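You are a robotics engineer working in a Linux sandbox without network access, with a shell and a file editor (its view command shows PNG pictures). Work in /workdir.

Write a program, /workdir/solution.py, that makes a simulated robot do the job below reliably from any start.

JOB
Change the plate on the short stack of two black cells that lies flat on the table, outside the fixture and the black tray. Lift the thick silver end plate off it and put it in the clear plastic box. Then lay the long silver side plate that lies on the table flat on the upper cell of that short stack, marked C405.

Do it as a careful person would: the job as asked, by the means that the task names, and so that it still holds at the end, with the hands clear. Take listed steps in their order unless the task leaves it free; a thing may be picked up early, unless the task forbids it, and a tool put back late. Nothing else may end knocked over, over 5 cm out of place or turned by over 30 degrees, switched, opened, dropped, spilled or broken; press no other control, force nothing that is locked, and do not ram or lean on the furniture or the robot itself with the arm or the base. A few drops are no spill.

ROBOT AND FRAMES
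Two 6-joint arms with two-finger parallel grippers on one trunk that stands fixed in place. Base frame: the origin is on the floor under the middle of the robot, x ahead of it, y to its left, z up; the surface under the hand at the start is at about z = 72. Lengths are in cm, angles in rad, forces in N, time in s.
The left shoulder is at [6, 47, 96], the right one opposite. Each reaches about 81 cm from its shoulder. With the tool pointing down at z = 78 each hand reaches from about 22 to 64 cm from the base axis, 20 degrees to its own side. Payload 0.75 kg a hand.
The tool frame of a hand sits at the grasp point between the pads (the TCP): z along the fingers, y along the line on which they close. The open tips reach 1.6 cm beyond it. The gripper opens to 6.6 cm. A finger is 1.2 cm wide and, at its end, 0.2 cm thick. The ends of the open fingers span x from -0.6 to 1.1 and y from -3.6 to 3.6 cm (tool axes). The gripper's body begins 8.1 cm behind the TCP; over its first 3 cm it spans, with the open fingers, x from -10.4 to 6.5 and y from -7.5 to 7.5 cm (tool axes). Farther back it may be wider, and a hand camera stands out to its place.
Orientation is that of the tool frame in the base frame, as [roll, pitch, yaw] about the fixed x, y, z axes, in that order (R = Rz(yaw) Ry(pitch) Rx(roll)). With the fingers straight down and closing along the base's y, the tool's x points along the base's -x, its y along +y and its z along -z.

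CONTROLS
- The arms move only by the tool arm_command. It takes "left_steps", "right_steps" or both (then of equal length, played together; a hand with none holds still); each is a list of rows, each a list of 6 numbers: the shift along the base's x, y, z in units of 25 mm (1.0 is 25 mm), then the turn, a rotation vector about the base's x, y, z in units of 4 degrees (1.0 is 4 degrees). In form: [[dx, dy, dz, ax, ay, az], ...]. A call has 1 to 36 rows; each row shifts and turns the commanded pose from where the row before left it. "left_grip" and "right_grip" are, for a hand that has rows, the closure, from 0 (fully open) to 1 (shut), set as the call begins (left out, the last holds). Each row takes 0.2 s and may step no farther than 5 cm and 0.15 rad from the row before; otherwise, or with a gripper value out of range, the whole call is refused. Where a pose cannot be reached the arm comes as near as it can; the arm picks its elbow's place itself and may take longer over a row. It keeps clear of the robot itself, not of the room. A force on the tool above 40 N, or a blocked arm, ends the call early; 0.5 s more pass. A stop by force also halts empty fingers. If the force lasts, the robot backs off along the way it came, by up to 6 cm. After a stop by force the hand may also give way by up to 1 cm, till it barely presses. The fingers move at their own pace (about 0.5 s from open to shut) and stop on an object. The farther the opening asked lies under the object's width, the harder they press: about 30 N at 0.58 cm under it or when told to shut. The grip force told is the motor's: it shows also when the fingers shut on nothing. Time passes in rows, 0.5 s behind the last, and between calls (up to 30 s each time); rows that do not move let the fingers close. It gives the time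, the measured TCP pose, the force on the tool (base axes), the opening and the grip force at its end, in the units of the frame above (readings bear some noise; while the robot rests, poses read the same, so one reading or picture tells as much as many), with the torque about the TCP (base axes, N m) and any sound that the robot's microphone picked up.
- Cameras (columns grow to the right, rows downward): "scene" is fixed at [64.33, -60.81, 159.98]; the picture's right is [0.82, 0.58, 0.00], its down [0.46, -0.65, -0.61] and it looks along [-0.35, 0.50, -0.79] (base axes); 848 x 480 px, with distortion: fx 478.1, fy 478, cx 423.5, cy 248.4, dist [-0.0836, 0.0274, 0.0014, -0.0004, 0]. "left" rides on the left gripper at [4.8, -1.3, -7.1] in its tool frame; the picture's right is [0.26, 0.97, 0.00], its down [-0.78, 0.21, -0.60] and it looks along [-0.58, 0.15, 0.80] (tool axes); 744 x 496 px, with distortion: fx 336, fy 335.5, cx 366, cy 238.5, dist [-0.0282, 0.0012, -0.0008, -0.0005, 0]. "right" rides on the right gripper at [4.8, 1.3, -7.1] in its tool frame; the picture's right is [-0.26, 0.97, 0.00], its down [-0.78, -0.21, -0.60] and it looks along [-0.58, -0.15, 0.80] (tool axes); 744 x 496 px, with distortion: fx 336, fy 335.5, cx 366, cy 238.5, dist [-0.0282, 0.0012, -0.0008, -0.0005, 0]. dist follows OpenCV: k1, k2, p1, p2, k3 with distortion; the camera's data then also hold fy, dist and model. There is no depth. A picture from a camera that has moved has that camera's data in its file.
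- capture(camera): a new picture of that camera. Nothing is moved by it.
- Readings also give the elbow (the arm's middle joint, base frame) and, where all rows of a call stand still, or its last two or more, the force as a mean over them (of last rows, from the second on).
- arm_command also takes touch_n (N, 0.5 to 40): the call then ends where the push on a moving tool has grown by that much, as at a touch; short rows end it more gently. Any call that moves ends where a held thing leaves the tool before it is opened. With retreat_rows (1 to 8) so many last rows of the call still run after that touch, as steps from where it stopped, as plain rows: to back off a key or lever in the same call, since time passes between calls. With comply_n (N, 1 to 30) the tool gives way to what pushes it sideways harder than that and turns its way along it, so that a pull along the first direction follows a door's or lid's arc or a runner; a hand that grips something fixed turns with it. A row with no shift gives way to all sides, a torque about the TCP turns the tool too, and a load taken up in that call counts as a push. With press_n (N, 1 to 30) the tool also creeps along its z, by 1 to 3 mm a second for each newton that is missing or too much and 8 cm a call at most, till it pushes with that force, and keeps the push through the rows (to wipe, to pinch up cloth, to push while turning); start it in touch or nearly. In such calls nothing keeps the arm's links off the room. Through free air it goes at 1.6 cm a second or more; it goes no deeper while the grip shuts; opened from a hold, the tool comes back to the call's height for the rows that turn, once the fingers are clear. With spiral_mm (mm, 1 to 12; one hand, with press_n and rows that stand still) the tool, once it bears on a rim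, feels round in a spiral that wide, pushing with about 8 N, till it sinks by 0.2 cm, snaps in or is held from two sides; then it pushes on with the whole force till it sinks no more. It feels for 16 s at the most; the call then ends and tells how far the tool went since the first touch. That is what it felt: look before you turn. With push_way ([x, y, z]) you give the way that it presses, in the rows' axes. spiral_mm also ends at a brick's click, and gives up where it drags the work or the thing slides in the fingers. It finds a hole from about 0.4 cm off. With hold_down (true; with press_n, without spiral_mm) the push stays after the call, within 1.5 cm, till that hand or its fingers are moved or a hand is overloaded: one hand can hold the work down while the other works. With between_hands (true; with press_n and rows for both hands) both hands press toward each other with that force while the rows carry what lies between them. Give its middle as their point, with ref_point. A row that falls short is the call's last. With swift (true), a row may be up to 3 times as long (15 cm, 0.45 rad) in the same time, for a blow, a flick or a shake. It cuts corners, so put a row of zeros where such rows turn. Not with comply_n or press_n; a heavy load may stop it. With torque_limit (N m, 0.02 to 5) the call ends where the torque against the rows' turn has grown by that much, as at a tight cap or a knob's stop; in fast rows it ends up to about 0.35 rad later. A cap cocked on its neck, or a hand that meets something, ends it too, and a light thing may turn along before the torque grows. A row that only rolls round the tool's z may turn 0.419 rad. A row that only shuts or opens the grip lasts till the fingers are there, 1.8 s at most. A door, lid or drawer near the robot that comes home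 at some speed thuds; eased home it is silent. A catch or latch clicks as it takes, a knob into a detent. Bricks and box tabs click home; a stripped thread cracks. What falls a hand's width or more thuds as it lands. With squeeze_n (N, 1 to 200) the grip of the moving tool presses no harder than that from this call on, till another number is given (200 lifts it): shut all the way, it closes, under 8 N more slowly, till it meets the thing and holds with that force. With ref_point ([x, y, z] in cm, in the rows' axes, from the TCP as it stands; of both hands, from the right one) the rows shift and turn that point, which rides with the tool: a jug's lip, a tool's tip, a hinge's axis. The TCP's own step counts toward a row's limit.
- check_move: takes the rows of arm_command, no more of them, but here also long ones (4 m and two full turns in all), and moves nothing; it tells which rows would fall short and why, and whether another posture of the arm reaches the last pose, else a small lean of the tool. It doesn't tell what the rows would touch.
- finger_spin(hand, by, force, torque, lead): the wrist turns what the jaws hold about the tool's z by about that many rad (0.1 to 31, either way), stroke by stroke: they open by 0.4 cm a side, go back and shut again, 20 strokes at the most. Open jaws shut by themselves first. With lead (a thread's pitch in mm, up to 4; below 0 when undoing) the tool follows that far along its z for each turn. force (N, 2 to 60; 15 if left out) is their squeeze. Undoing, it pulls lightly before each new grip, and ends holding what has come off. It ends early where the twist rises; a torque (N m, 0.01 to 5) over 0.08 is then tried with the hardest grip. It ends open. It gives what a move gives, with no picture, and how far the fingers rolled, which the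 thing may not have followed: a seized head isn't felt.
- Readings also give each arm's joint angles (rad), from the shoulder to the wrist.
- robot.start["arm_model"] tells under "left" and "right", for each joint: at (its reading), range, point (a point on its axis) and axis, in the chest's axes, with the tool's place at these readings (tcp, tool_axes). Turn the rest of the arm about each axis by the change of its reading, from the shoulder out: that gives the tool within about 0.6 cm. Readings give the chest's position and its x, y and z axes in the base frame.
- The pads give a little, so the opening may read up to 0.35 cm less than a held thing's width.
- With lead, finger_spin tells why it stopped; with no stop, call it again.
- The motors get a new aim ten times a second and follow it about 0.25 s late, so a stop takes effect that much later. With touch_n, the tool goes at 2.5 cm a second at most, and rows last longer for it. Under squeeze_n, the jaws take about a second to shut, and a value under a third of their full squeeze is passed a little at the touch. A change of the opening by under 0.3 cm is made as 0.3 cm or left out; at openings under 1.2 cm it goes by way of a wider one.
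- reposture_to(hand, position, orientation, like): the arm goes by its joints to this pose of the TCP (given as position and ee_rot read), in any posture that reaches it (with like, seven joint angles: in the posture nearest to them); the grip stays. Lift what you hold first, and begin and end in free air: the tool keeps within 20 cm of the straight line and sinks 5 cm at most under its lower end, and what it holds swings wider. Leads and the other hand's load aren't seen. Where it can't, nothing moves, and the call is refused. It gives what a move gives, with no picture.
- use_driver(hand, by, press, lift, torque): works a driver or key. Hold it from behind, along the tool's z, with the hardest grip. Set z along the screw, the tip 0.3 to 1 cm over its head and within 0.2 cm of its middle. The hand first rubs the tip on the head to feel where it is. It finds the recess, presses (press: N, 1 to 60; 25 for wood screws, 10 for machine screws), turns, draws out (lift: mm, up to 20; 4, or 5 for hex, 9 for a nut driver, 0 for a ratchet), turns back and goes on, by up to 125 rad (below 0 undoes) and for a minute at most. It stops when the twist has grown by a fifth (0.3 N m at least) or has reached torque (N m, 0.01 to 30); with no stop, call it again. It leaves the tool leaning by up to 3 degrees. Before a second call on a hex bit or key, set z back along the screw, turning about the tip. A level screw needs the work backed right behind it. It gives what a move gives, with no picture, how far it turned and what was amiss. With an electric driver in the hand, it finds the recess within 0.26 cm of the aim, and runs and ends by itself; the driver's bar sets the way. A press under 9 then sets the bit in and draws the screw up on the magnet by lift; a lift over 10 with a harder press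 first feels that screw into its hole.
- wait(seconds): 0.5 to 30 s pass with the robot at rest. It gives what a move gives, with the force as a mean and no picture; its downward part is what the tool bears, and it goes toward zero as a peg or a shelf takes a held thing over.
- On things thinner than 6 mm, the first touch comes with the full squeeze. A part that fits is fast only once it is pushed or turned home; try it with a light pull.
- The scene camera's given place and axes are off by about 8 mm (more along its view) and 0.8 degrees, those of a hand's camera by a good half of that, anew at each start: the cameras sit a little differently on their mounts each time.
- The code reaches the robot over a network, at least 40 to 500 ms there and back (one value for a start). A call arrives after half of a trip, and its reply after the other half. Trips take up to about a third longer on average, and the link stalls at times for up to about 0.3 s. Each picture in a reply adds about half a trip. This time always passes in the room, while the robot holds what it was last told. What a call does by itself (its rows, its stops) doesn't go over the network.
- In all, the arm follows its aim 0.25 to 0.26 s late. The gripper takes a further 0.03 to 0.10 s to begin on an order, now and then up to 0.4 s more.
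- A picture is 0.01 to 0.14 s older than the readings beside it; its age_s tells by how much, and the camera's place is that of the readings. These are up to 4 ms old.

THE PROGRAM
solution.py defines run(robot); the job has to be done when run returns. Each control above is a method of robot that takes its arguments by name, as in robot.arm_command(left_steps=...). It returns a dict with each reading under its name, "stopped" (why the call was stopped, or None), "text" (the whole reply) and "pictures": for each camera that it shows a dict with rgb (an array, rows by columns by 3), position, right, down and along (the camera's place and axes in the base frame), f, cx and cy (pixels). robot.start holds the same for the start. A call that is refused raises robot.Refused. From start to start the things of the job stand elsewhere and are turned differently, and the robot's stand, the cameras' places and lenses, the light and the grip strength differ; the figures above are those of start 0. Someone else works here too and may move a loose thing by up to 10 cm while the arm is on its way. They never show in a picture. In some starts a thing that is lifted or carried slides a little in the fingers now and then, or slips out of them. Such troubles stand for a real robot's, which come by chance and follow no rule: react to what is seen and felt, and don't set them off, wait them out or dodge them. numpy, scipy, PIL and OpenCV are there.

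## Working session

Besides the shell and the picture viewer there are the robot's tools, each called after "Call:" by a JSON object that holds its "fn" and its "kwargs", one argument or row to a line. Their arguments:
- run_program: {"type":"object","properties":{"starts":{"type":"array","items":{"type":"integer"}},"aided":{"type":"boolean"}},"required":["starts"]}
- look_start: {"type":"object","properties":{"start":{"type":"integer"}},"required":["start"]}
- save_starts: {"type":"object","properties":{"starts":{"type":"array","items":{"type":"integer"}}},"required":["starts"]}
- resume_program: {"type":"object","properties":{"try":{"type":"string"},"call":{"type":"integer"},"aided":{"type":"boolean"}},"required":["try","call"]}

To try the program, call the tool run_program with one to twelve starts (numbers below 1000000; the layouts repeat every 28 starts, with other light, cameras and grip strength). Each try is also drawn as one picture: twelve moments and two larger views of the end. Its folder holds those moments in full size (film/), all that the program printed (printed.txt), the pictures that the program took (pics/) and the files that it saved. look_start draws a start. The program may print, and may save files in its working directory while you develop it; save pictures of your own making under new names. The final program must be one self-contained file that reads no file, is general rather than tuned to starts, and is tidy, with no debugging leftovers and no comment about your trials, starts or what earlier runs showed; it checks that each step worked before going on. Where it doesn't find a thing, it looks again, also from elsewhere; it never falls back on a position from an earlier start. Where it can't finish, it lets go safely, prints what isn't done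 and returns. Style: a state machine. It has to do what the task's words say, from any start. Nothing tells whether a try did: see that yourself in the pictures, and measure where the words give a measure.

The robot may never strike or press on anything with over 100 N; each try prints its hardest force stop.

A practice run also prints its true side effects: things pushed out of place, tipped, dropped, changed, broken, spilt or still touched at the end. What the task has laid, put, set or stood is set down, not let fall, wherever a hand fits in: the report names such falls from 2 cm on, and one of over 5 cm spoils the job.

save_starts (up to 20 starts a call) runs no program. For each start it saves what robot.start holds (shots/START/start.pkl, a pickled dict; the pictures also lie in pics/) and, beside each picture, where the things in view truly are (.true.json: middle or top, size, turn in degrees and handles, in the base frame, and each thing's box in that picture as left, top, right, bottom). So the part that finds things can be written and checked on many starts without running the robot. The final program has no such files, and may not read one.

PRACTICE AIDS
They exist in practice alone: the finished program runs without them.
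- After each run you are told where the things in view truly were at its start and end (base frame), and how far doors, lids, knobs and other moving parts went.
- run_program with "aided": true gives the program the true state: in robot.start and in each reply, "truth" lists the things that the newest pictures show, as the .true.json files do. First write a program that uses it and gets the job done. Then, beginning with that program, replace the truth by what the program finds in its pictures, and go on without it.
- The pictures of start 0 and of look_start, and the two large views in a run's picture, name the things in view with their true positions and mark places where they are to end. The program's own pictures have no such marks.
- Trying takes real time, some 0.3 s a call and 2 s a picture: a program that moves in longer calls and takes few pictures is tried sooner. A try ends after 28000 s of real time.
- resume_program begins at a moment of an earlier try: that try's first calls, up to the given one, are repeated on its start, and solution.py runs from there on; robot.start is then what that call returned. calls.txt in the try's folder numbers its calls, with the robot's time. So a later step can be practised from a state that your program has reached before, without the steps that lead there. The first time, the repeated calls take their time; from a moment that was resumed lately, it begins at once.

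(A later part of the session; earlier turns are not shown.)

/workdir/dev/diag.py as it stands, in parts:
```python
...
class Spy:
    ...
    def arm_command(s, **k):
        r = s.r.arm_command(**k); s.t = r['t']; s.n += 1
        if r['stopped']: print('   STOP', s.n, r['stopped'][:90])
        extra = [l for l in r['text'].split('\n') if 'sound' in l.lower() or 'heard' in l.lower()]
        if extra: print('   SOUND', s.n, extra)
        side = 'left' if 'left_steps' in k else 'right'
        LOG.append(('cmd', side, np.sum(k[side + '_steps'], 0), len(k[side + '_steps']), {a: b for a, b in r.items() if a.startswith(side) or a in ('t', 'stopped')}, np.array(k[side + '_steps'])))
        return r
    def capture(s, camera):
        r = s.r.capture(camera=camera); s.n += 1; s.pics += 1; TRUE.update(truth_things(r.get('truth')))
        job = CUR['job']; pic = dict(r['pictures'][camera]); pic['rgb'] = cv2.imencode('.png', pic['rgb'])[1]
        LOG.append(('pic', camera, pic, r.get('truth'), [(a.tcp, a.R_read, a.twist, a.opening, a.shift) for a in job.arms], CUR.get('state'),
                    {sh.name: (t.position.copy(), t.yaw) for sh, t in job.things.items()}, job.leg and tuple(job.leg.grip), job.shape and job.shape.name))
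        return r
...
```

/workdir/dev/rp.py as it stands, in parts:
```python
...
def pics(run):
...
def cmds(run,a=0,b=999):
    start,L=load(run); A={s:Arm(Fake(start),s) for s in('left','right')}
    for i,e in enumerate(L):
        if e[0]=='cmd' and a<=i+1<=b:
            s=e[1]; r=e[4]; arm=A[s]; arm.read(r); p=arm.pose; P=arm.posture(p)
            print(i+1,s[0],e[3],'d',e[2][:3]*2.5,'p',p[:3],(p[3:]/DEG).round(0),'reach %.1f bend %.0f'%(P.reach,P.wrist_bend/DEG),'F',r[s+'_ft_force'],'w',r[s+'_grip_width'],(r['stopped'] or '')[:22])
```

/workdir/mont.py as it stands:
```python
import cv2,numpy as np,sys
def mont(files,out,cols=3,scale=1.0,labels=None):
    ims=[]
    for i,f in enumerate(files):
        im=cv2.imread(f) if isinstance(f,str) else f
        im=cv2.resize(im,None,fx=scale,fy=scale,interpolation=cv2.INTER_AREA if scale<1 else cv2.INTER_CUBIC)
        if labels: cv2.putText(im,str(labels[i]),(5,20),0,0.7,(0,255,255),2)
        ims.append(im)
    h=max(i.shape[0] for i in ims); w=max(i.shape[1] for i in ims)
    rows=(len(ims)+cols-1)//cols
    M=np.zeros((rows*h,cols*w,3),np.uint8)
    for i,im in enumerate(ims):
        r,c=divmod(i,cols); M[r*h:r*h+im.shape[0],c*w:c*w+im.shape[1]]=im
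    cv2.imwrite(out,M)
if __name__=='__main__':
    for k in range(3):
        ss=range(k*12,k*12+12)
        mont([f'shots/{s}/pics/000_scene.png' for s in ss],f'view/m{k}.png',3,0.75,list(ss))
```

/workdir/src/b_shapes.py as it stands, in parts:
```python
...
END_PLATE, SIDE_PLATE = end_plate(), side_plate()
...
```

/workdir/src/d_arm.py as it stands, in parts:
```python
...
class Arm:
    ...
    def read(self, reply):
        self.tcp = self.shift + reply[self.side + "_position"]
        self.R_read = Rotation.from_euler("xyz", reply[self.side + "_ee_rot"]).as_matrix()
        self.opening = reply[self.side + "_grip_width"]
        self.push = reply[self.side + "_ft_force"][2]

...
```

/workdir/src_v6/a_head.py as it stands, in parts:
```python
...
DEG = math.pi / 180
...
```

```bash
cd /workdir; cut -c1-200 runs/033_start52/diag.txt | head -90; tail -25 runs/033_start52/calls.txt | cut -c1-200
```

```text
[survey] call 0 t 0
    #1 end plate q0.47 s1.00 err [-0.9  0.1 -0.5] -0
    #1 stack q0.50 s0.57 err [-0.8  0.6 -0.7] 0
    #1 box q0.51 s0.80 err [-0.9  0.2 -0.2] 0
    #1 side plate q0.54 s0.65 err [-1.2  0.5 -0.1] -1
[choose] call 5 t 10
    plan right c7.5 draw grip [0.9 5.6] pick [53.1 -2.6 81.5] [85. 40.  0.] place [48.8 -0.7 81.5] [70. 40.  0.] reach [55.7 51.2]
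[approach] call 5 t 10
    #2 end plate q0.48 s0.54 err [-0.9  0.  -0.4] -0
    #3 end plate q0.56 s0.74 err [ 0.2  0.5 -0.3] -2
    shift [-1.  -1.2  0.3] twist [-0.3  0.9 -2.1] 
    plan left c8.1 draw grip [8.3 1.9] pick [56.8  4.9 81.5] [-5. 40.  0.] place [56.5  5.2 81.5] [-40.  40.   0.] reach [55.7 52.5]
    #4 end plate q0.48 s0.66 err [-0.9  0.2 -0.5] -0
    #5 end plate q0.61 s0.83 err [ 0.3  0.4 -0.7] 1
    shift [-1.2 -0.5  0.7] twist [0.7 0.4 1.2] 
[hover] call 16 t 42
    #6 end plate q0.60 s0.42 err [-0.9 -0.3  0.1] 0
    shift [-1.3 -0.6  0.6] twist [1.5 0.3 1.3] 
[grasp] call 19 t 54
    lowered: off [ 0.2 -0.1  0.4] [ 0.4  0.6 -0.4]
    shut 1.61
    #7 end plate q0.52 s0.65 err [-0.8  0.5 -0.4] -0
[draw] call 28 t 67
[survey] call 32 t 79
    #8 end plate q0.49 s0.67 err [-0.9  0.2 -0.4] -0
    #8 stack NONE q0.48
    #8 box q0.50 s0.89 err [-0.8  0.9 -1.8] -0
    #8 side plate q0.54 s0.69 err [-1.1  0.3 -0. ] -1
[choose] call 35 t 87
    plan right c3.8 carry grip [0.6 0. ] pick [53.4 -1.4 81.5] [58. 35. -0.] place [ 40.1 -29.4  72.9] [-171.   35.    0.] reach [55.9 51.4]
[approach] call 35 t 87
    #9 end plate q0.53 s0.49 err [-0.7  0.7 -0.9] -0
    #10 end plate q0.55 s0.71 err [-0.8 -0.   0.4] -1
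    shift [-1.1 -1.5 -0.1] twist [-0.6 -1.3 -2.4] 
[hover] call 39 t 97
    #11 end plate q0.55 s0.50 err [-0.9 -0.9 -0. ] 0
    shift [-1.1 -0.9 -0.1] twist [ 0.6  0.5 -2.4] 
[grasp] call 42 t 110
    lowered: off [0.  0.1 0.4] [ 0.   0.3 -0.2]
    shut 0.6
    #12 end plate NONE q0.32
    route ['[ 40.1 -29.4  77.3] [-171.   35.    0.]'] 3 from [46.7 -3.5 83.4] [38. 35.  0.] R 49.7
[lift] call 51 t 123
   STOP 53 stopped in row 18 (right hand): the force on the tool passed its limit at 40 N (the readin
[carry] call 55 t 134
[aim] call 60 t 154
    shift [-0.2 -0.4 -0.1] twist [ 0.6  0.5 -2.4] 
    load q0.59 err [-0.9 -0.2  0.7] -0 true tilt 6
    #13 box q0.52 s0.67 err [-0.9  0.8 -1.4] -0
    route ['[ 40.1 -29.3  77.3] [-171.   35.    0.]'] 2 from [ 40.5 -29.1  92.2] [-171.   35.    0.] R 52.5
[set_down] call 61 t 154
    lowered: off [ 0.1 -0.  -0.4] [ 0.5 -0.1 -0.4]
[survey] call 73 t 171
Setback: the right arm has no clear way.
[recover] call 73 t 171
[survey] call 73 t 171
Setback: the right arm has no clear way.
[recover] call 73 t 171
[survey] call 73 t 171
Setback: the right arm has no clear way.
[recover] call 73 t 171
[survey] call 73 t 171
Setback: the right arm has no clear way.
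[recover] call 73 t 171
[survey] call 73 t 171
Setback: the right arm has no clear way.
[recover] call 73 t 171
[survey] call 73 t 171
Setback: the right arm has no clear way.
[recover] call 73 t 171
[survey] call 73 t 171
Setback: the right arm has no clear way.
[recover] call 73 t 171
[survey] call 73 t 171
Setback: the right arm has no clear way.
[recover] call 73 t 171
[survey] call 73 t 171
Setback: the right arm has no clear way.
[recover] call 73 t 171
[survey] call 73 t 171
Setback: the right arm has no clear way.
[recover] call 73 t 171
[survey] call 73 t 171
Setback: the right arm has no clear way.
[recover] call 73 t 171
[survey] call 73 t 171
Setback: the right arm has no clear way.
[recover] call 73 t 171
[survey] call 73 t 171
Setback: the right arm has no clear way.
49 121.6 s arm_command
50 123.2 s arm_command
51 123.4 s capture
52 127.0 s arm_command
53 131.2 s arm_command
54 132.4 s arm_command
55 133.7 s arm_command
56 135.9 s arm_command
57 143.8 s arm_command
58 149.6 s arm_command
59 152.3 s arm_command
60 153.6 s arm_command
61 153.8 s capture
62 156.9 s arm_command
63 159.7 s arm_command
64 161.0 s arm_command
65 162.0 s arm_command
66 162.9 s arm_command
67 163.7 s arm_command
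68 164.6 s arm_command
69 165.4 s arm_command
70 166.3 s arm_command
71 167.9 s arm_command
72 169.6 s arm_command
73 171.2 s arm_command
```

View /workdir/runs/033_start52/film.png

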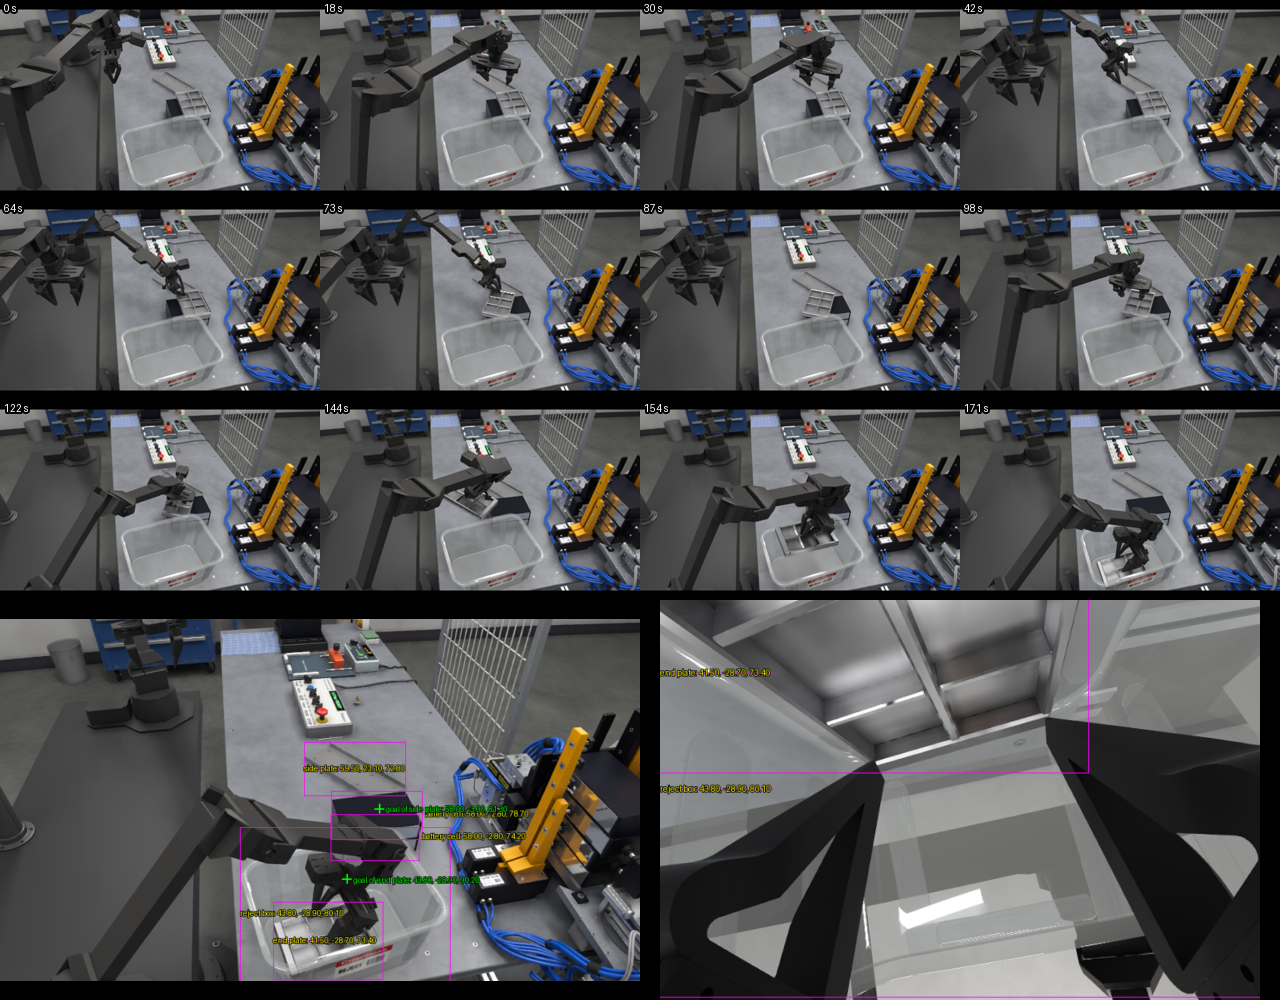

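```bash
cd /workdir; cat dev/rp.py; echo ------; cut -c1-200 runs/033_start55/diag.txt | sed -n '22,90p'
```

```text
import sys,json,time,pickle,glob; sys.path.insert(0,'/workdir')
for f in sorted(glob.glob('/workdir/src/*.py')): exec(compile(open(f).read(),f,'exec'))
from mont import mont
np.set_printoptions(suppress=True,precision=2,linewidth=220)
_s=open('/workdir/dev/diag.py').read(); exec(_s[_s.index('def truth_things'):_s.index('class Spy')])
class Fake:
    def __init__(s,start): s.start=start
def load(run):
    _,start,L=pickle.load(open(glob.glob(f'/workdir/runs/{run}*/log.pkl')[0] if '/' not in run else run,'rb')); return start,L
def pics(run):
    start,L=load(run); out=[]; T=truth_things(start.get('truth'))
    for e in L:
        if e[0]!='pic': continue
        _,cam,pic,truth,arms,state,things,shift,shape=e[:9]
        pic=dict(pic); T=dict(T); T.update(truth_things(truth))
        A=[Arm(Fake(start),s) for s in('left','right')]
        for a,x in zip(A,arms): a.tcp,a.R_read,a.twist,a.opening=x[:4]; a.shift=x[4] if len(x)>4 else np.zeros(3); a.shoulder=a.shoulder+a.shift
        out.append(dict(cam=cam,pic=pic,T=T,arms=A,state=state,things=things,grip=shift,shape=shape,arm=A[cam=='right'],n=len(out)+1,run=run))
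    return out
def picture(p):
    pic=dict(p['pic']); pic['rgb']=cv2.imdecode(pic['rgb'],1); return pic
def view_of(p,twist=True,margin=14):
    pic=picture(p)
    if p['cam']=='scene': return View(pic).without([b for a in p['arms'] for b in a.bodies()],4)
    a=p['arm']; v=View(pic,a.tcp); v.camera.position+=a.shift
    if not twist: a.twist=np.eye(3)
    v.camera=v.camera.turned(a.R@a.R_read.T); return v.without(a.fingers(),margin)
def draw(view,items,scale=1):
    im=view.rgb[...,::-1].copy(); im[view.free==0]=im[view.free==0]//4*3+np.array([50,0,0],np.uint8)
    im=cv2.resize(im,None,fx=scale,fy=scale,interpolation=cv2.INTER_CUBIC)
    for th,cam,col in items:
        P,_=seen_edges(th,cam)
        for u in cam.project(th.world(P)):
            if abs(u).max()<5000: cv2.circle(im,tuple(np.round((u+0.5)*scale-0.5).astype(int)),1,col,-1)
    return im
SH={s.name:s for s in(END_PLATE,SIDE_PLATE,BOX,STACK)}
def cmds(run,a=0,b=999):
    start,L=load(run); A={s:Arm(Fake(start),s) for s in('left','right')}
    for i,e in enumerate(L):
        if e[0]=='cmd' and a<=i+1<=b:
            s=e[1]; r=e[4]; arm=A[s]; arm.read(r); p=arm.pose; P=arm.posture(p)
            print(i+1,s[0],e[3],'d',e[2][:3]*2.5,'p',p[:3],(p[3:]/DEG).round(0),'reach %.1f bend %.0f'%(P.reach,P.wrist_bend/DEG),'F',r[s+'_ft_force'],'w',r[s+'_grip_width'],(r['stopped'] or '')[:22])
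------
Setback: the part slipped out of the fingers.
[recover] call 23 t 62
[survey] call 26 t 68
    #6 end plate q0.53 s1.00 err [-2.  -0.7  0.1] -1
    #6 stack NONE q0.61
    #6 box q0.57 s1.00 err [-1.5 -0.2  2.5] 0
    #6 side plate q0.60 s1.00 err [-1.7 -0.3  1.1] -1
[choose] call 29 t 75
    plan right c1.6 carry grip [0.6 0. ] pick [46.2 -3.8 81.5] [76. 35.  0.] place [ 35.3 -29.5  72.9] [ 4. 35.  0.] reach [51.7 26.6]
[approach] call 29 t 75
    #7 end plate q0.52 s0.87 err [-2.1 -0.7 -0.3] -1
    #8 end plate q0.55 s0.91 err [-2.  -0.7 -0. ] -1
    shift [-2.2 -0.4  0.1] twist [ 0.5 -1.   4.9] 
[hover] call 33 t 86
    #9 end plate q0.56 s0.50 err [-2.1 -0.6  0. ] -0
    shift [-2.1 -0.4  0. ] twist [ 1.  -1.   4.7] 
[grasp] call 37 t 102
    lowered: off [ 0.1 -0.1  0. ] [-0.4 -0.   0.1]
    shut 0.57
    #10 end plate q0.57 s0.44 err [-2.  -0.8 -0.6] 0
    route ['[ 35.3 -29.5  76.9] [ 4. 35.  0.]'] 3 from [44.5 -3.7 83. ] [66. 35.  0.] R 49.5
[lift] call 47 t 119
[carry] call 49 t 124
[aim] call 52 t 134
    shift [-1.9 -0.2  0. ] twist [ 1.  -1.   4.7] 
    load q0.43 err [-1.8 -0.7  2.2] 1 true tilt 6
    #11 box q0.59 s0.76 err [-1.5 -0.2  2.3] 0
    route ['[ 35.4 -29.5  76.9] [ 2. 35.  0.]'] 2 from [ 31.4 -29.4  95.9] [ 3. 36.  1.] R 29.0
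[set_down] call 53 t 134
   STOP 56 stopped in row 3 (right hand): the held thing left the tool; the commanded pose is now the
Setback: the part slipped out of the fingers.
[recover] call 56 t 143
[survey] call 59 t 150
    #12 end plate q0.52 s1.00 err [-2.5 -0.8  0.3] -0
    #12 stack q0.64 s1.00 err [-2.  -0.6  0. ] 0
    #12 box q0.59 s1.00 err [-1.6 -0.2  2.4] -0
    #12 side plate q0.59 s1.00 err [-1.7 -0.3  1. ] -1
[choose] call 62 t 157
    plan left c3.1 carry grip [-0.4 -5.3] pick [33.7 33.7 72.2] [-83.  -0.   0.] place [53.6 27.  72.2] [60.  0.  0.] reach [31.2 51.8]
[approach] call 62 t 157
    #13 side plate q0.60 s1.00 err [-1.7 -0.3  1. ] -1
    #14 side plate q0.70 s1.00 err [ 0.4 -0.3 -0.2] 3
    shift [-1.8  0.3  0.2] twist [-0.6  2.6  3.8] 
[hover] call 66 t 168
    #15 side plate NONE q0.16
Setback: the side plate isn't under the hand.
[recover] call 69 t 183
[survey] call 69 t 183
    #16 end plate q0.52 s1.00 err [-2.5 -0.8  0.2] -0
    #16 stack q0.64 s1.00 err [-2.  -0.6  0. ] 0
    #16 box q0.59 s1.00 err [-1.6 -0.1  2.5] 0
    #16 side plate q0.60 s1.00 err [-1.6 -0.3  1.2] -0
[choose] call 72 t 191
Setback: there is no safe way to move the side plate.
[recover] call 72 t 191
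[survey] call 72 t 191
    #17 end plate q0.52 s1.00 err [-2.5 -0.8  0.2] -0
    #17 stack q0.63 s1.00 err [-2.  -0.6  0. ] 0
    #17 box q0.59 s1.00 err [-1.6 -0.2  2.5] -0
    #17 side plate q0.60 s1.00 err [-1.7 -0.2  0.9] -0
[choose] call 73 t 191
Setback: there is no safe way to move the side plate.
[recover] call 73 t 191
[survey] call 73 t 191
    #18 end plate q0.52 s1.00 err [-2.5 -0.7  0.2] -0
    #18 stack q0.64 s1.00 err [-2.  -0.6 -0. ] 0
    #18 box q0.59 s1.00 err [-1.6 -0.2  2.5] -0
    #18 side plate q0.60 s1.00 err [-1.7 -0.2  0.9] -0
[choose] call 74 t 191
```

```bash
cd /workdir; cut -c1-200 runs/033_start62/diag.txt | head -75
```

```text
[survey] call 0 t 0
    #1 end plate q0.56 s1.00 err [-0.3 -0.3  0.3] -0
    #1 stack q0.71 s0.62 err [-0.3 -0.7 -0.2] -0
    #1 box q0.56 s0.97 err [0.4 0.9 2.5] 0
    #1 side plate q0.63 s0.78 err [-0.3 -0.5  0.5] -0
[choose] call 8 t 22
    plan right c7.0 draw grip [6.  5.6] pick [53.8 -2.4 81.5] [80. 40.  0.] place [50.2  1.2 81.5] [70. 40.  0.] reach [55.5 53.5]
[approach] call 8 t 22
    #3 end plate q0.55 s1.00 err [-0.2 -0.3  0.3] -0
    #4 end plate q0.50 s0.87 err [-0.9  0.7 -0.9] 4
    shift [-0.2 -0.8  0.9] twist [-2.3 -2.4  4.8] 
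[hover] call 14 t 36
    #5 end plate q0.56 s0.40 err [ 0.1 -0.2 -0.1] 2
    shift [-0.4 -0.8  1. ] twist [ 1.1 -2.1  4.7] 
    plan right c10.0 draw grip [0.9 5.6] pick [53.8 -7.6 81.5] [85. 40.  0.] place [49.4 -3.7 81.5] [70. 40.  0.] reach [55.  51.3]
    #6 end plate q0.62 s0.55 err [-0.6 -0.4  0.1] -0
    shift [-0.2 -0.8  1. ] twist [ 1.  -3.3  4.4] 
[grasp] call 21 t 60
    lowered: off [0.2 0.1 0.3] [ 0.5  0.  -0.4]
    shut 0.59
    #7 end plate q0.57 s0.75 err [-0.3 -0.3  0.2] -0
[draw] call 30 t 74
[survey] call 34 t 85
    #8 end plate q0.62 s1.00 err [-0.2 -0.3  0.5] -1
    #8 stack NONE q0.66
    #8 box q0.55 s0.96 err [0.4 0.9 2.4] 0
    #8 side plate q0.63 s0.78 err [-0.3 -0.5  0.4] -0
[choose] call 37 t 93
    plan right c3.7 carry grip [0.6 0. ] pick [55.1 -6.8 81.5] [65. 35.  0.] place [ 45.2 -30.7  72.9] [ 0. 35.  0.] reach [54.9 33.6]
[approach] call 37 t 93
    #9 end plate q0.60 s1.00 err [-0.3 -0.4  0.2] -1
    #10 end plate q0.54 s1.00 err [ 0.2 -0.9  0.4] -1
    shift [-0.6 -0.4  0.6] twist [-0.3 -3.1  4.5] 
[hover] call 41 t 103
    #11 end plate q0.58 s0.53 err [-0.6 -0.1 -0.3] -0
    shift [-0.3 -0.8  0.8] twist [-0.3 -2.8  5.1] 
[grasp] call 44 t 118
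    lowered: off [ 0.  -0.   0.3] [ 0.1  0.  -0.3]
    shut 0.59
    #12 end plate q0.56 s0.55 err [-0.1 -0.2  0.8] 0
    route ['[ 45.2 -30.7  77.2] [ 0. 35.  0.]'] 3 from [49.3 -5.8 83.2] [35. 35.  0.] R 50.1
[lift] call 53 t 132
   STOP 55 stopped in row 20 (right hand): the held thing left the tool; the commanded pose is now th
Setback: the part slipped out of the fingers.
[recover] call 55 t 142
[survey] call 58 t 147
    #13 end plate q0.57 s1.00 err [-0.2 -0.4  0.3] 1
    #13 stack q0.68 s0.68 err [-0.3 -0.7 -0.4] -0
    #13 box q0.54 s1.00 err [0.1 0.9 2.3] 1
    #13 side plate q0.62 s0.78 err [-0.3 -0.5  0.4] -0
[choose] call 61 t 154
    plan right c0.2 carry grip [0.2 0. ] pick [49.2 -6.6 81.5] [38. 20. -0.] place [ 51.5 -34.8  72.9] [-0. 20.  0.] reach [54.7 42.5]
[approach] call 61 t 154
    #14 end plate q0.58 s1.00 err [-0.2 -0.3  0.4] 1
    #15 end plate q0.58 s1.00 err [ 0.5 -0.9  0.2] -1
    shift [-1.  -0.8  0.6] twist [-3.  -1.8  3.1] 
[hover] call 65 t 164
    #16 end plate q0.59 s0.47 err [-0.5 -0.6  0.1] 2
    shift [-0.8 -0.6  0.6] twist [-2.5 -1.5  3.9] 
[grasp] call 68 t 179
    lowered: off [ 0.2 -0.1  0.2] [-0.1  0.3 -0.1]
    shut 0.58
    #17 end plate q0.57 s0.48 err [-0.  -0.2  0.9] 1
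    route ['[ 51.5 -34.8  77.1] [-0. 20.  0.]'] 3 from [45.3 -9.6 83.2] [38. 20.  0.] R 49.9
[lift] call 77 t 194
[carry] call 79 t 200
   STOP 81 stopped in row 10 (right hand): the held thing left the tool; the commanded pose is now th
Setback: the part slipped out of the fingers.
[recover] call 81 t 206
[survey] call 84 t 211
    #18 end plate NONE q0.36
    #18 end plate NONE q0.36
    #19 end plate q0.54 s1.00 err [ 0.1 -1.   0.1] -1
    shift [-0.8 -0.6  0.5] twist [-3.2 -1.7  3.7] 
    #19 end plate q0.47 s0.79 err [-0.5 -0.8 -0.2] -0
```

```bash
cd /workdir; cut -c1-200 runs/033_start63/diag.txt | sed -n '30,125p'
```

```text
    #8 end plate q0.34 s1.00 err [1.6 0.6 2.6] -1
    #8 stack q0.68 s1.00 err [ 1.6 -1.6  0.6] -0
    #8 box q0.42 s0.77 err [ 1.5 -0.5  1.1] -0
    #8 side plate q0.62 s1.00 err [ 1.8 -0.   2.2] -0
[choose] call 44 t 107
    plan left c3.7 carry grip [-0.4 -5.3] pick [43.2 15.7 72.2] [-53.  -0.   0.] place [39.2 13.  72.2] [-75.   0.   0.] reach [49.6 48.4]
[approach] call 44 t 107
    #9 side plate q0.62 s1.00 err [ 1.8 -0.   2.2] -0
    #10 side plate q0.63 s0.96 err [ 0.2 -1.7 -1.2] -3
    shift [0.9 0.1 1.2] twist [-0.1  3.  -2.3] 
[hover] call 48 t 117
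    #11 side plate q0.55 s0.40 err [ 1.1 -1.3 -0.3] -0
    shift [ 1.2 -0.   1.4] twist [ 0.4  4.  -2.5] 
[grasp] call 51 t 130
    lowered: off [0.1 0.  1.6] [-0.3  0.   0.1]
Setback: the fingers landed on something.
[recover] call 56 t 141
[survey] call 59 t 147
    #12 end plate q0.33 s1.00 err [ 1.5 -1.5  1. ] -1
    #12 stack q0.68 s1.00 err [ 1.6 -1.6  0.6] -0
    #12 box q0.41 s0.77 err [ 1.5 -0.4  1.1] -0
    #12 side plate q0.61 s1.00 err [1.8 0.  2.2] -0
[choose] call 62 t 153
    plan left c3.7 carry grip [-0.4  5.3] pick [34.4  8.8 72.2] [-53.  -0.   0.] place [29.  10.2 72.2] [-75.   0.   0.] reach [46.5 42.3]
[approach] call 62 t 153
    #13 side plate q0.61 s1.00 err [1.8 0.  2.2] 0
    #14 side plate q0.60 s0.94 err [ 1.3 -1.7  0.2] -0
    shift [1.4 0.3 1.2] twist [ 1.   3.7 -2.5] 
[hover] call 66 t 164
    #15 side plate q0.59 s0.49 err [ 1.6 -1.3 -0.1] -0
    shift [1.3 0.2 1.3] twist [ 0.   4.1 -2.6] 
[grasp] call 69 t 177
   STOP 76 stopped in row 1 (left hand): the force on the tool passed its limit at 40 N (the readings
    lowered: off [ 0.4 -0.5  1.6] [0.2 0.9 0. ]
Setback: the fingers landed on something.
[recover] call 76 t 190
[survey] call 79 t 196
    #16 end plate q0.33 s1.00 err [ 1.5 -1.1  1.2] -1
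    #16 stack q0.68 s1.00 err [ 1.6 -1.6  0.6] -0
    #16 box q0.43 s0.73 err [ 0.6 -3.1 -0.7] -1
    #16 side plate q0.61 s1.00 err [ 1.8 -0.   2.2] 0
[choose] call 82 t 202
    plan left c4.2 carry grip [-0.4 -5.3] pick [43.5 14.6 72.2] [-53.  15.   0.] place [39.2  9.  72.2] [-75.  15.   0.] reach [43.  44.6]
[approach] call 82 t 202
    #17 side plate q0.61 s1.00 err [ 1.8 -0.   2.2] 0
    #18 side plate q0.59 s0.93 err [ 1.4 -1.3  0.1] 0
    shift [1.4 0.2 1.3] twist [ 0.9  3.8 -2.4] 
[hover] call 86 t 212
    #19 side plate q0.50 s0.40 err [ 1.9 -1.4  0.4] 0
    shift [0.9 0.1 0.8] twist [ 0.8  3.8 -2.5] 
[grasp] call 89 t 226
    lowered: off [ 0.2 -0.3  1.3] [-0.   0.9 -0.2]
Setback: the fingers landed on something.
[recover] call 97 t 240
[survey] call 100 t 245
    #20 end plate q0.33 s1.00 err [ 1.5 -1.1  1.2] -1
    #20 stack q0.68 s1.00 err [ 1.6 -1.6  0.6] -0
    #20 box q0.42 s0.77 err [ 1.5 -0.4  1.1] -0
    #20 side plate q0.61 s1.00 err [ 1.8 -0.   2.2] -0
[choose] call 103 t 252
    plan left c3.7 carry grip [-0.4 -5.3] pick [42.7 14.7 72.2] [-52.  -0.   0.] place [39.2 13.  72.2] [-75.   0.   0.] reach [47.9 46.6]
[approach] call 103 t 252
    #21 side plate q0.62 s1.00 err [ 1.8 -0.   2.2] -0
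    #22 side plate q0.59 s0.93 err [ 1.2 -1.4 -0.3] -0
    shift [1.1 0.1 1.2] twist [ 0.1  3.6 -2.5] 
[hover] call 107 t 263
    #23 side plate q0.55 s0.40 err [ 1.4 -1.3 -0.3] -0
    shift [ 1.1 -0.   1.4] twist [ 0.2  4.  -2.6] 
[grasp] call 110 t 276
    lowered: off [ 0.1 -0.1  1.6] [ 0.   0.2 -0. ]
Setback: the fingers landed on something.
[recover] call 116 t 288
[survey] call 119 t 294
    #24 end plate q0.33 s1.00 err [ 1.5 -1.4  1. ] -1
    #24 stack q0.68 s1.00 err [ 1.6 -1.6  0.6] -0
    #24 box q0.41 s0.77 err [ 1.5 -0.4  1.1] -0
    #24 side plate q0.61 s1.00 err [ 1.8 -0.1  2.2] -0
[choose] call 122 t 300
    plan left c4.1 carry grip [ 1.6 -5.3] pick [41.1 15.9 72.2] [-52.  -0.   0.] place [38.7 14.9 72.2] [-75.   0.   0.] reach [45.7 44.7]
[approach] call 122 t 300
    #25 side plate q0.61 s1.00 err [ 1.8 -0.   2.2] -0
    #26 side plate q0.60 s0.92 err [ 1.2 -1.8  0.2] 0
    shift [1.4 0.3 1.2] twist [ 0.8  3.7 -2.3] 
[hover] call 126 t 310
    #27 side plate q0.64 s0.40 err [ 1.6 -1.1 -0.1] -0
    shift [ 1.2 -0.   1.3] twist [ 0.1  3.9 -2.5] 
[grasp] call 129 t 324
    lowered: off [ 0.2 -0.1  1.5] [-0.5  0.9 -0.1]
Setback: the fingers landed on something.
[recover] call 134 t 335
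[survey] call 137 t 340
    #28 end plate q0.33 s1.00 err [ 1.5 -1.1  1.3] -2
    #28 stack q0.68 s1.00 err [ 1.6 -1.6  0.6] -0
    #28 box q0.41 s0.77 err [ 1.5 -0.6  1. ] 0
    #28 side plate q0.60 s1.00 err [1.8 0.1 2.4] -1
[choose] call 140 t 347
```

View /workdir/runs/033_start63/film.png

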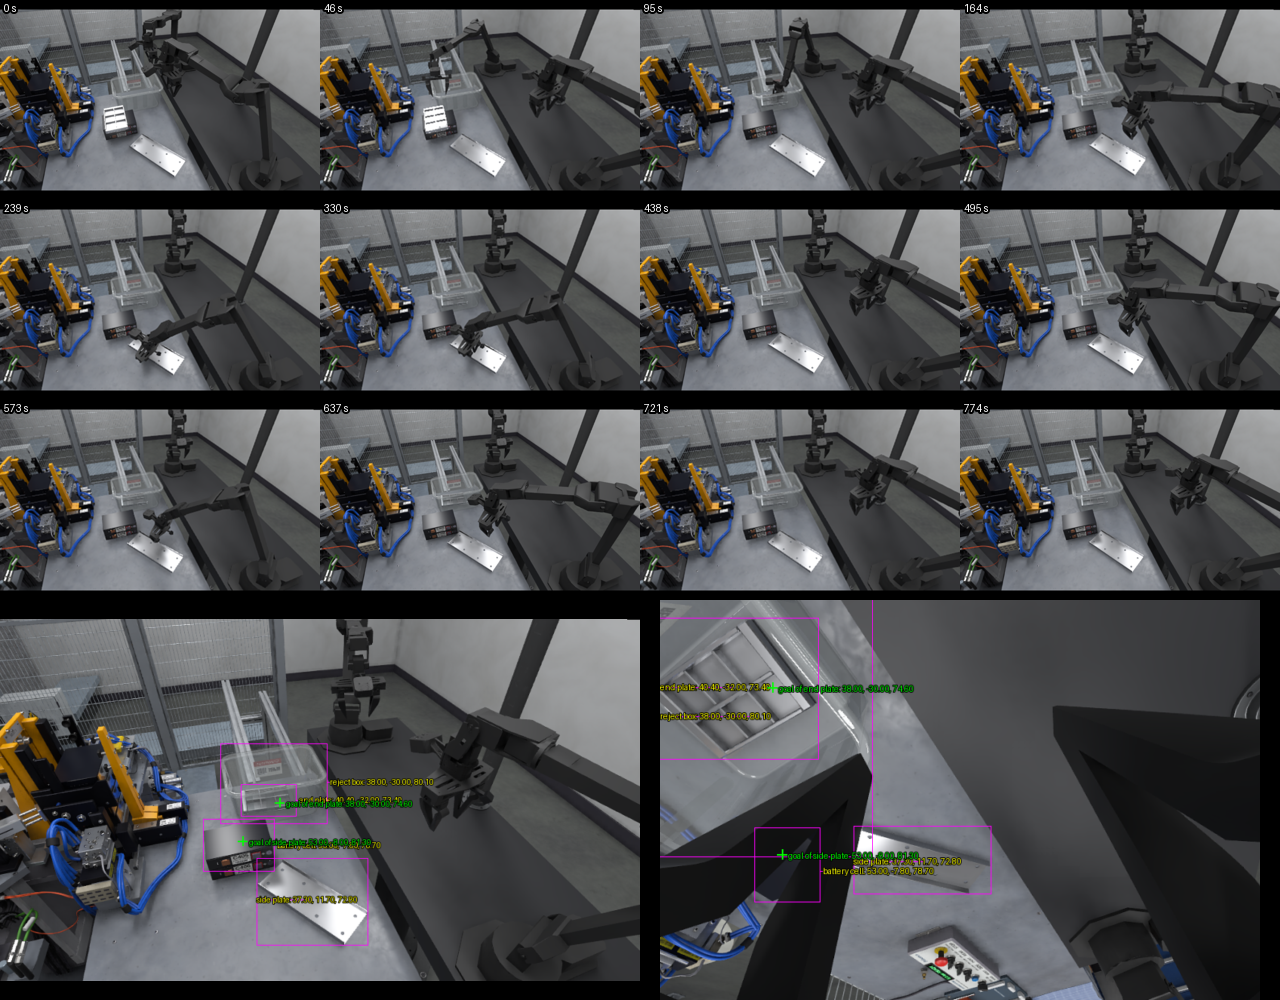

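```bash
cd /workdir; cut -c1-200 runs/033_start63/diag.txt | sed -n '1,30p'; cat > /tmp/a.py <<'EOF'
exec(open('/workdir/dev/rp.py').read())
cmds('033_start63',44,82)
for p in pics('033_start63'):
    t=p['T'].get(SIDE_PLATE); print(p['n'],p['cam'],p['state'],t.position if t else None, round(t.yaw/DEG) if t else None)
    if p['n']>20: break
EOF
python3 /tmp/a.py
```

```text
[survey] call 0 t 0
    #1 end plate q0.53 s1.00 err [1.4 0.8 2.7] -0
    #1 stack q0.68 s0.70 err [ 1.6 -0.8  1.5] -0
    #1 box q0.44 s0.94 err [ 1.5 -0.6  1.3] -1
    #1 side plate q0.62 s1.00 err [ 1.8 -0.1  2.1] -0
[choose] call 8 t 21
    plan right c2.7 carry grip [0.6 0. ] pick [56.4 -9.4 81.5] [85. 35.  0.] place [ 41.9 -32.3  72.9] [-1. 35.  0.] reach [55.9 28.9]
[approach] call 8 t 21
    #3 end plate q0.55 s1.00 err [1.4 0.7 2.7] -0
    #4 end plate q0.53 s0.79 err [-1.9 -0.1 -0.6] 5
    shift [ 2.3 -1.9  0.6] twist [-1.7 -3.3  6. ] 
[hover] call 14 t 35
    #5 end plate q0.54 s0.50 err [ 1.7 -2.1 -0.2] 1
    shift [ 2.2 -1.8  0.8] twist [ 0.2 -3.7  6.1] 
[grasp] call 17 t 49
    lowered: off [-0.   0.2 -0. ] [0.2 0.6 0.1]
    shut 0.58
    #6 end plate q0.60 s0.59 err [1.5 0.1 2. ] 1
    route ['[ 41.9 -32.3  76.9] [-1. 35.  0.]'] 3 from [50.7 -7.2 83. ] [65. 35.  0.] R 50.0
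[lift] call 26 t 65
[carry] call 28 t 73
[aim] call 31 t 83
    shift [ 1.2 -1.6  0.8] twist [ 0.2 -3.7  6.1] 
    load q0.54 err [ 1.3 -1.4  1.9] 0 true tilt 4
    #7 box q0.50 s0.79 err [ 1.5 -0.2  1.7] -1
    route ['[ 41.9 -32.3  76.9] [-2. 35.  0.]'] 2 from [ 37.  -32.5  96. ] [-3. 36.  1.] R 30.6
[set_down] call 32 t 83
    lowered: off [0.4 0.3 1. ] [0.1 0.9 0.5]
[survey] call 41 t 99
    #8 end plate q0.34 s1.00 err [1.6 0.6 2.6] -1
45 l 9 d [15.34 -2.44 -0.01] p [ 27.83  21.46 104.64] [-54.   0.  -0.] reach 45.8 bend 90 F [-10.4, 9.9, -8.9] w 6.6 
46 l 6 d [ 4.19  0.43 -8.49] p [31.93 21.83 96.64] [-53.   0.   0.] reach 43.1 bend 76 F [0.9, -2.2, 7.2] w 6.6 
49 l 5 d [ 6.41 -4.23  0.04] p [38.34 17.76 95.95] [-56.   2.   0.] reach 48.6 bend 77 F [-13.5, 10.9, -5.1] w 6.6 
50 l 10 d [  4.07  -2.18 -20.52] p [42.1  15.79 75.59] [-56.   2.  -0.] reach 47.7 bend 51 F [-11.1, 9.0, 4.6] w 6.6 
52 l 4 d [0. 0. 0.] p [42.22 15.75 75.52] [-56.   3.  -0.] reach 47.8 bend 51 F [-9.8, 7.7, 3.4] w 3.2 
53 l 2 d [-0.14 -0.04 -2.05] p [42.42 15.39 73.85] [-56.   5.   1.] reach 47.2 bend 45 F [4.2, -2.8, 4.7] w 3.2 
54 l 1 d [-0.28  0.28 -0.41] p [42.22 15.67 73.32] [-56.   4.   1.] reach 47.2 bend 45 F [-1.8, 2.0, 3.8] w 3.2 
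55 l 2 d [-0.1   0.01 -1.17] p [42.04 15.85 72.27] [-56.   3.   0.] reach 47.2 bend 45 F [-1.1, 2.0, 7.5] w 3.2 
56 l 1 d [ 0.07 -0.15 -0.59] p [42.19 15.72 72.25] [-56.   4.   1.] reach 47.2 bend 44 F [-5.3, 5.6, 21.6] w 3.2 
57 l 4 d [0. 0. 0.] p [42.43 15.62 72.29] [-56.   5.   1.] reach 47.2 bend 43 F [2.4, -0.3, 16.3] w 4.59 
58 l 5 d [-0.15  0.13  6.5 ] p [41.57 16.12 76.1 ] [-56.   2.   0.] reach 47.1 bend 50 F [7.2, -6.4, -8.1] w 4.62 
59 l 4 d [0. 0. 0.] p [41.52 16.1  76.14] [-56.   2.   0.] reach 47.1 bend 50 F [9.0, -5.5, -7.5] w 6.6 
60 l 12 d [-8.93 -4.16 27.79] p [ 33.41  11.41 104.19] [-56.   3.   0.] reach 53.8 bend 93 F [-3.6, 5.9, -9.0] w 6.6 
61 l 11 d [-20.63  12.41  -0.23] p [ 13.11  23.68 105.32] [-77.   6.   1.] reach 38.6 bend 87 F [4.4, -10.0, 5.2] w 6.6 
63 l 8 d [13.72 -2.33 -0.02] p [ 26.01  21.68 105.49] [-56.   4.   1.] reach 44.3 bend 87 F [-8.4, 9.3, -8.8] w 6.6 
64 l 7 d [  4.55  -0.41 -10.84] p [30.56 21.06 94.92] [-55.   4.   1.] reach 40.5 bend 67 F [0.7, -2.1, 7.4] w 6.6 
67 l 6 d [ 2.6  -8.64 -0.01] p [33.19 12.91 94.4 ] [-55.   3.   1.] reach 47.7 bend 73 F [-10.3, 14.1, -5.5] w 6.6 
68 l 9 d [ -0.05  -4.46 -19.02] p [33.19  8.68 75.56] [-55.   3.   1.] reach 46.6 bend 48 F [-7.1, 11.9, 5.1] w 6.6 
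70 l 4 d [0. 0. 0.] p [33.25  8.54 75.55] [-55.   3.   1.] reach 46.7 bend 48 F [-4.1, 7.7, 4.1] w 3.2 
71 l 2 d [ 0.01 -0.02 -1.97] p [33.29  8.18 73.95] [-55.   5.   0.] reach 46.6 bend 45 F [2.1, -4.9, 4.6] w 3.2 
72 l 1 d [-0.03  0.29 -0.39] p [33.1   8.45 73.36] [-55.   4.  -0.] reach 46.6 bend 45 F [-3.7, 4.8, 3.1] w 3.2 
73 l 2 d [ 0.14  0.04 -1.09] p [33.14  8.63 72.34] [-56.   4.   0.] reach 46.5 bend 43 F [-0.9, 1.4, 8.9] w 3.2 
74 l 1 d [ 0.11 -0.13 -0.59] p [33.26  8.51 72.33] [-56.   4.   0.] reach 46.6 bend 43 F [-8.1, 11.2, 17.9] w 3.2 
75 l 1 d [ 0.   0.  -0.6] p [33.46  8.21 72.31] [-56.   5.   0.] reach 46.7 bend 43 F [-11.6, 15.3, 22.9] w 3.2 
76 l 1 d [ 0.   0.  -0.6] p [33.63  8.01 72.37] [-55.   5.   0.] reach 46.9 bend 43 F [0.8, -2.0, 1.6] w 3.2 stopped in row 1 (left
77 l 4 d [0. 0. 0.] p [33.6   7.97 72.38] [-55.   5.   0.] reach 46.9 bend 43 F [-0.7, 0.2, 1.7] w 4.62 
78 l 5 d [-0.12  0.17  6.5 ] p [33.34  8.47 77.58] [-55.   4.   0.] reach 46.8 bend 50 F [4.0, -6.7, -8.2] w 4.62 
79 l 4 d [0. 0. 0.] p [33.37  8.48 77.7 ] [-55.   4.   0.] reach 46.8 bend 50 F [5.1, -8.4, -7.3] w 6.6 
80 l 11 d [-7.21 -0.21 26.24] p [ 26.71   7.28 103.9 ] [-56.   4.   0.] reach 53.3 bend 91 F [-0.4, 2.7, -8.5] w 6.6 
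81 l 10 d [-13.92  16.51   0.05] p [ 13.27  23.81 105.52] [-77.   6.   0.] reach 38.7 bend 87 F [4.1, -10.9, 5.9] w 6.6 
1 scene survey [37.3 14.3 72. ] 127
2 left survey [37.3 14.3 72. ] 127
3 scene approach [37.3 14.3 72. ] 127
4 right approach [37.3 14.3 72. ] 127
5 right hover [37.3 14.3 72. ] 127
6 scene grasp [37.3 14.3 72. ] 127
7 scene aim [37.3 14.3 72. ] 127
8 scene survey [37.3 14.3 72. ] 127
9 scene approach [37.3 14.3 72. ] 127
10 left approach [37.3 14.3 72. ] 127
11 left hover [37.3 14.3 72. ] 127
12 scene survey [37.  13.7 72. ] 127
13 scene approach [37.  13.7 72. ] 127
14 left approach [37.  13.7 72. ] 127
15 left hover [37.  13.7 72. ] 127
16 scene survey [37.6 13.2 72. ] 127
17 scene approach [37.6 13.2 72. ] 127
18 left approach [37.6 13.2 72. ] 127
19 left hover [37.6 13.2 72. ] 127
20 scene survey [36.9 13.2 72. ] 128
21 scene approach [36.9 13.2 72. ] 128
```

```bash
cd /workdir; cp solution.py /tmp/solution_dev.py; cat > solution.py <<'EOF'
import numpy as np
def run(robot):
    r = robot.capture(camera="left")
    print(robot.start["left_position"], robot.start["left_grip_width"])
    r = robot.arm_command(left_steps=[[0]*6]*5, left_grip=1.0)
    print(r["left_position"], r["left_grip_width"], r["left_ft_force"])
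    r = robot.capture(camera="left")
EOF
grep -h "lowered" -B6 runs/033_start58/diag.txt | grep -E "lowered|shift|plan|#.*plate" | cut -c1-170 | head -60
```

```text
    #4 end plate q0.56 s0.88 err [ 1.1  2.9 -1.4] 5
    shift [-3.  -0.1  1.4] twist [-0.4 -4.3  6.4] 
    #5 end plate q0.58 s0.41 err [-1.7  1.5  0.1] 1
    shift [-3.4 -0.3  1.2] twist [ 0.2 -4.2  7.2] 
    lowered: off [ 0.2 -0.1  0.5] [ 0.1  0.3 -0.5]
    #9 end plate q0.56 s0.77 err [ 0.   1.8 -1.1] 3
    shift [-2.4 -0.2  1.1] twist [-3.7 -1.3  3.9] 
    #10 end plate q0.58 s0.53 err [-2.4  1.7  0.4] 1
    shift [-2.  -0.7  0.7] twist [-3.4 -0.6  4.8] 
    lowered: off [0.3 0.3 1.6] [-0.4  1.5  0.1]
    #13 end plate q0.56 s0.74 err [-1.3  0.6 -0.2] -1
    shift [-2.5 -0.3  0.9] twist [-3.6 -0.5  3.8] 
    #14 end plate q0.56 s0.52 err [-2.5  1.7  0.3] 1
    shift [-2.  -0.8  0.6] twist [-3.4 -0.5  4.8] 
    lowered: off [0.4 0.7 1.6] [ 0.1  2.4 -0.2]
    #17 end plate q0.56 s0.74 err [-1.4  0.8 -0.5] -2
    shift [-2.4 -0.4  1.1] twist [-4.2 -1.2  4. ] 
    #18 end plate q0.57 s0.52 err [-2.3  1.6  0.4] 1
    shift [-2.  -0.8  0.7] twist [-3.3 -1.1  4.8] 
    lowered: off [0.3 0.5 1.7] [-0.3  2.   0.1]
    #21 end plate q0.56 s0.72 err [-1.3  0.7 -0.3] -1
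    shift [-2.4 -0.4  1. ] twist [-3.9 -1.3  3.9] 
    #22 end plate q0.56 s0.52 err [-2.5  1.6  0.3] 1
    shift [-2.  -0.8  0.7] twist [-3.3 -1.1  4.7] 
    lowered: off [0.4 0.5 1.6] [-0.2  2.2 -0.1]
    #25 end plate q0.64 s0.75 err [-3.1  0.1 -0. ] -2
    shift [-2.5  0.4  1.3] twist [-2.8 -3.2  5.8] 
    #26 end plate q0.59 s0.50 err [-0.8  2.   0.2] 3
    shift [-3.2 -0.2  1.1] twist [-0.1 -3.6  7.6] 
    lowered: off [ 0.3 -0.2  0.5] [ 0.4  0.9 -0.5]
    #30 end plate q0.53 s0.74 err [-1.2  0.7 -0.2] -0
    shift [-2.5 -0.3  1. ] twist [-3.5  0.3  3.9] 
    #31 end plate q0.55 s0.52 err [-2.6  1.4  0.4] 2
    shift [-1.9 -0.5  0.6] twist [-2.7  0.8  5.3] 
    lowered: off [0.4 0.5 1. ] [-0.4  2.   0.1]
    shift [-2.5  0.2  0.6] twist [-2.7  0.8  5.3] 
    lowered: off [ 0.3  0.3 -0.4] [-0.6  0.7  1. ]
    #37 side plate q0.57 s0.43 err [-1.1  2.8  0. ] 3
    shift [-3.2 -1.8  0.7] twist [ 4.6 -2.4  7. ] 
    #38 side plate q0.58 s0.40 err [-2.1  1.  -0.1] -0
    shift [-3.  -1.9  0.7] twist [ 4.7 -2.4  6.8] 
    lowered: off [ 0.3 -0.1  0.5] [ 1.   0.6 -1.2]
    shift [-3.4 -1.1  0.7] twist [ 4.7 -2.4  6.8] 
    lowered: off [ 0.1 -0.4  0.2] [ 0.2  0.4 -0.8]
```

Call:
{"fn": "resume_program", "kwargs": {
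  "try": "033_start63",
  "call": 56,
  "aided": true
}}

```text
start 63: the program ran to its end; ended at 144 s after 3 calls; force stops 0; side effects: side plate is still touched; picture: runs/034_start63/film.png
truly, at the start (base frame, cm): end plate middle [54.8, -8.0, 82.0], turned -90.0 degrees; reject box middle [38.0, -30.0, 80.1], turned 0.0 degrees; side plate middle [37.3, 14.3, 72.8], turned 127.0 degrees; battery cell middle [53.0, -7.8, 78.7], turned 0.0 degrees; battery cell middle [53.0, -7.8, 74.2], turned 0.0 degrees
truly, at the end (base frame, cm): end plate middle [40.4, -32.0, 73.4], turned 177.0 degrees; reject box middle [38.0, -30.0, 80.1], turned 0.0 degrees; side plate middle [37.6, 13.9, 72.8], turned 126.0 degrees; battery cell middle [53.0, -7.8, 78.7], turned 0.0 degrees; battery cell middle [53.0, -7.8, 74.2], turned 0.0 degrees; red stop button middle [50.1, 41.9, 79.1], slid to 0.0 (shut 0.0, open 0.8); rear clamp switch middle [50.1, 47.3, 77.7], turned to 0.0 degrees (shut 0.0, open 90.0); front clamp switch middle [50.1, 52.8, 77.7], turned to 0.0 degrees (shut 0.0, open 90.0); side clamp switch middle [50.1, 58.2, 77.7], turned to 0.0 degrees (shut 0.0, open 90.0)
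truly, parts that move: console power switch turns from 0 (shut) to 90 (open) degrees: 90 at the start, 90 to 90 on the way, 90 at the end; tall yellow clamp slides from 0 (shut) to 20 (open) mm: 0 at the start, 0 to 0 on the way, 0 at the end; short yellow clamp slides from 0 (shut) to 20 (open) mm: 0 at the start, 0 to 0 on the way, 0 at the end; near black pusher slides from 0 (shut) to 20 (open) mm: 0 at the start, 0 to 0 on the way, 0 at the end; far black pusher slides from 0 (shut) to 12 (open) mm: 0 at the start, 0 to 0 on the way, 0 at the end; red stop button slides from 0 (shut) to 8 (open) mm: 0 at the start, 0 to 0 on the way, 0 at the end; rear clamp switch turns from 0 (shut) to 90 (open) degrees: 0 at the start, 0 to 0 on the way, 0 at the end; front clamp switch turns from 0 (shut) to 90 (open) degrees: 0 at the start, 0 to 0 on the way, 0 at the end
[42.59, 15.04, 73.93] 3.2
[42.71, 14.73, 73.98] 0.14 [0.2, -1.2, 15.3]
```

```bash
cd /workdir; ls runs/034_start63/pics; python3 - <<'EOF'
import cv2,glob,numpy as np
f=sorted(glob.glob('/workdir/runs/034_start63/pics/*left.png'))[-2:]
print(f)
cv2.imwrite('/tmp/v.png',np.hstack([cv2.imread(x) for x in f]))
EOF
```

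```text
076_left.json
076_left.png
078_left.json
078_left.png
['/workdir/runs/034_start63/pics/076_left.png', '/workdir/runs/034_start63/pics/078_left.png']
```

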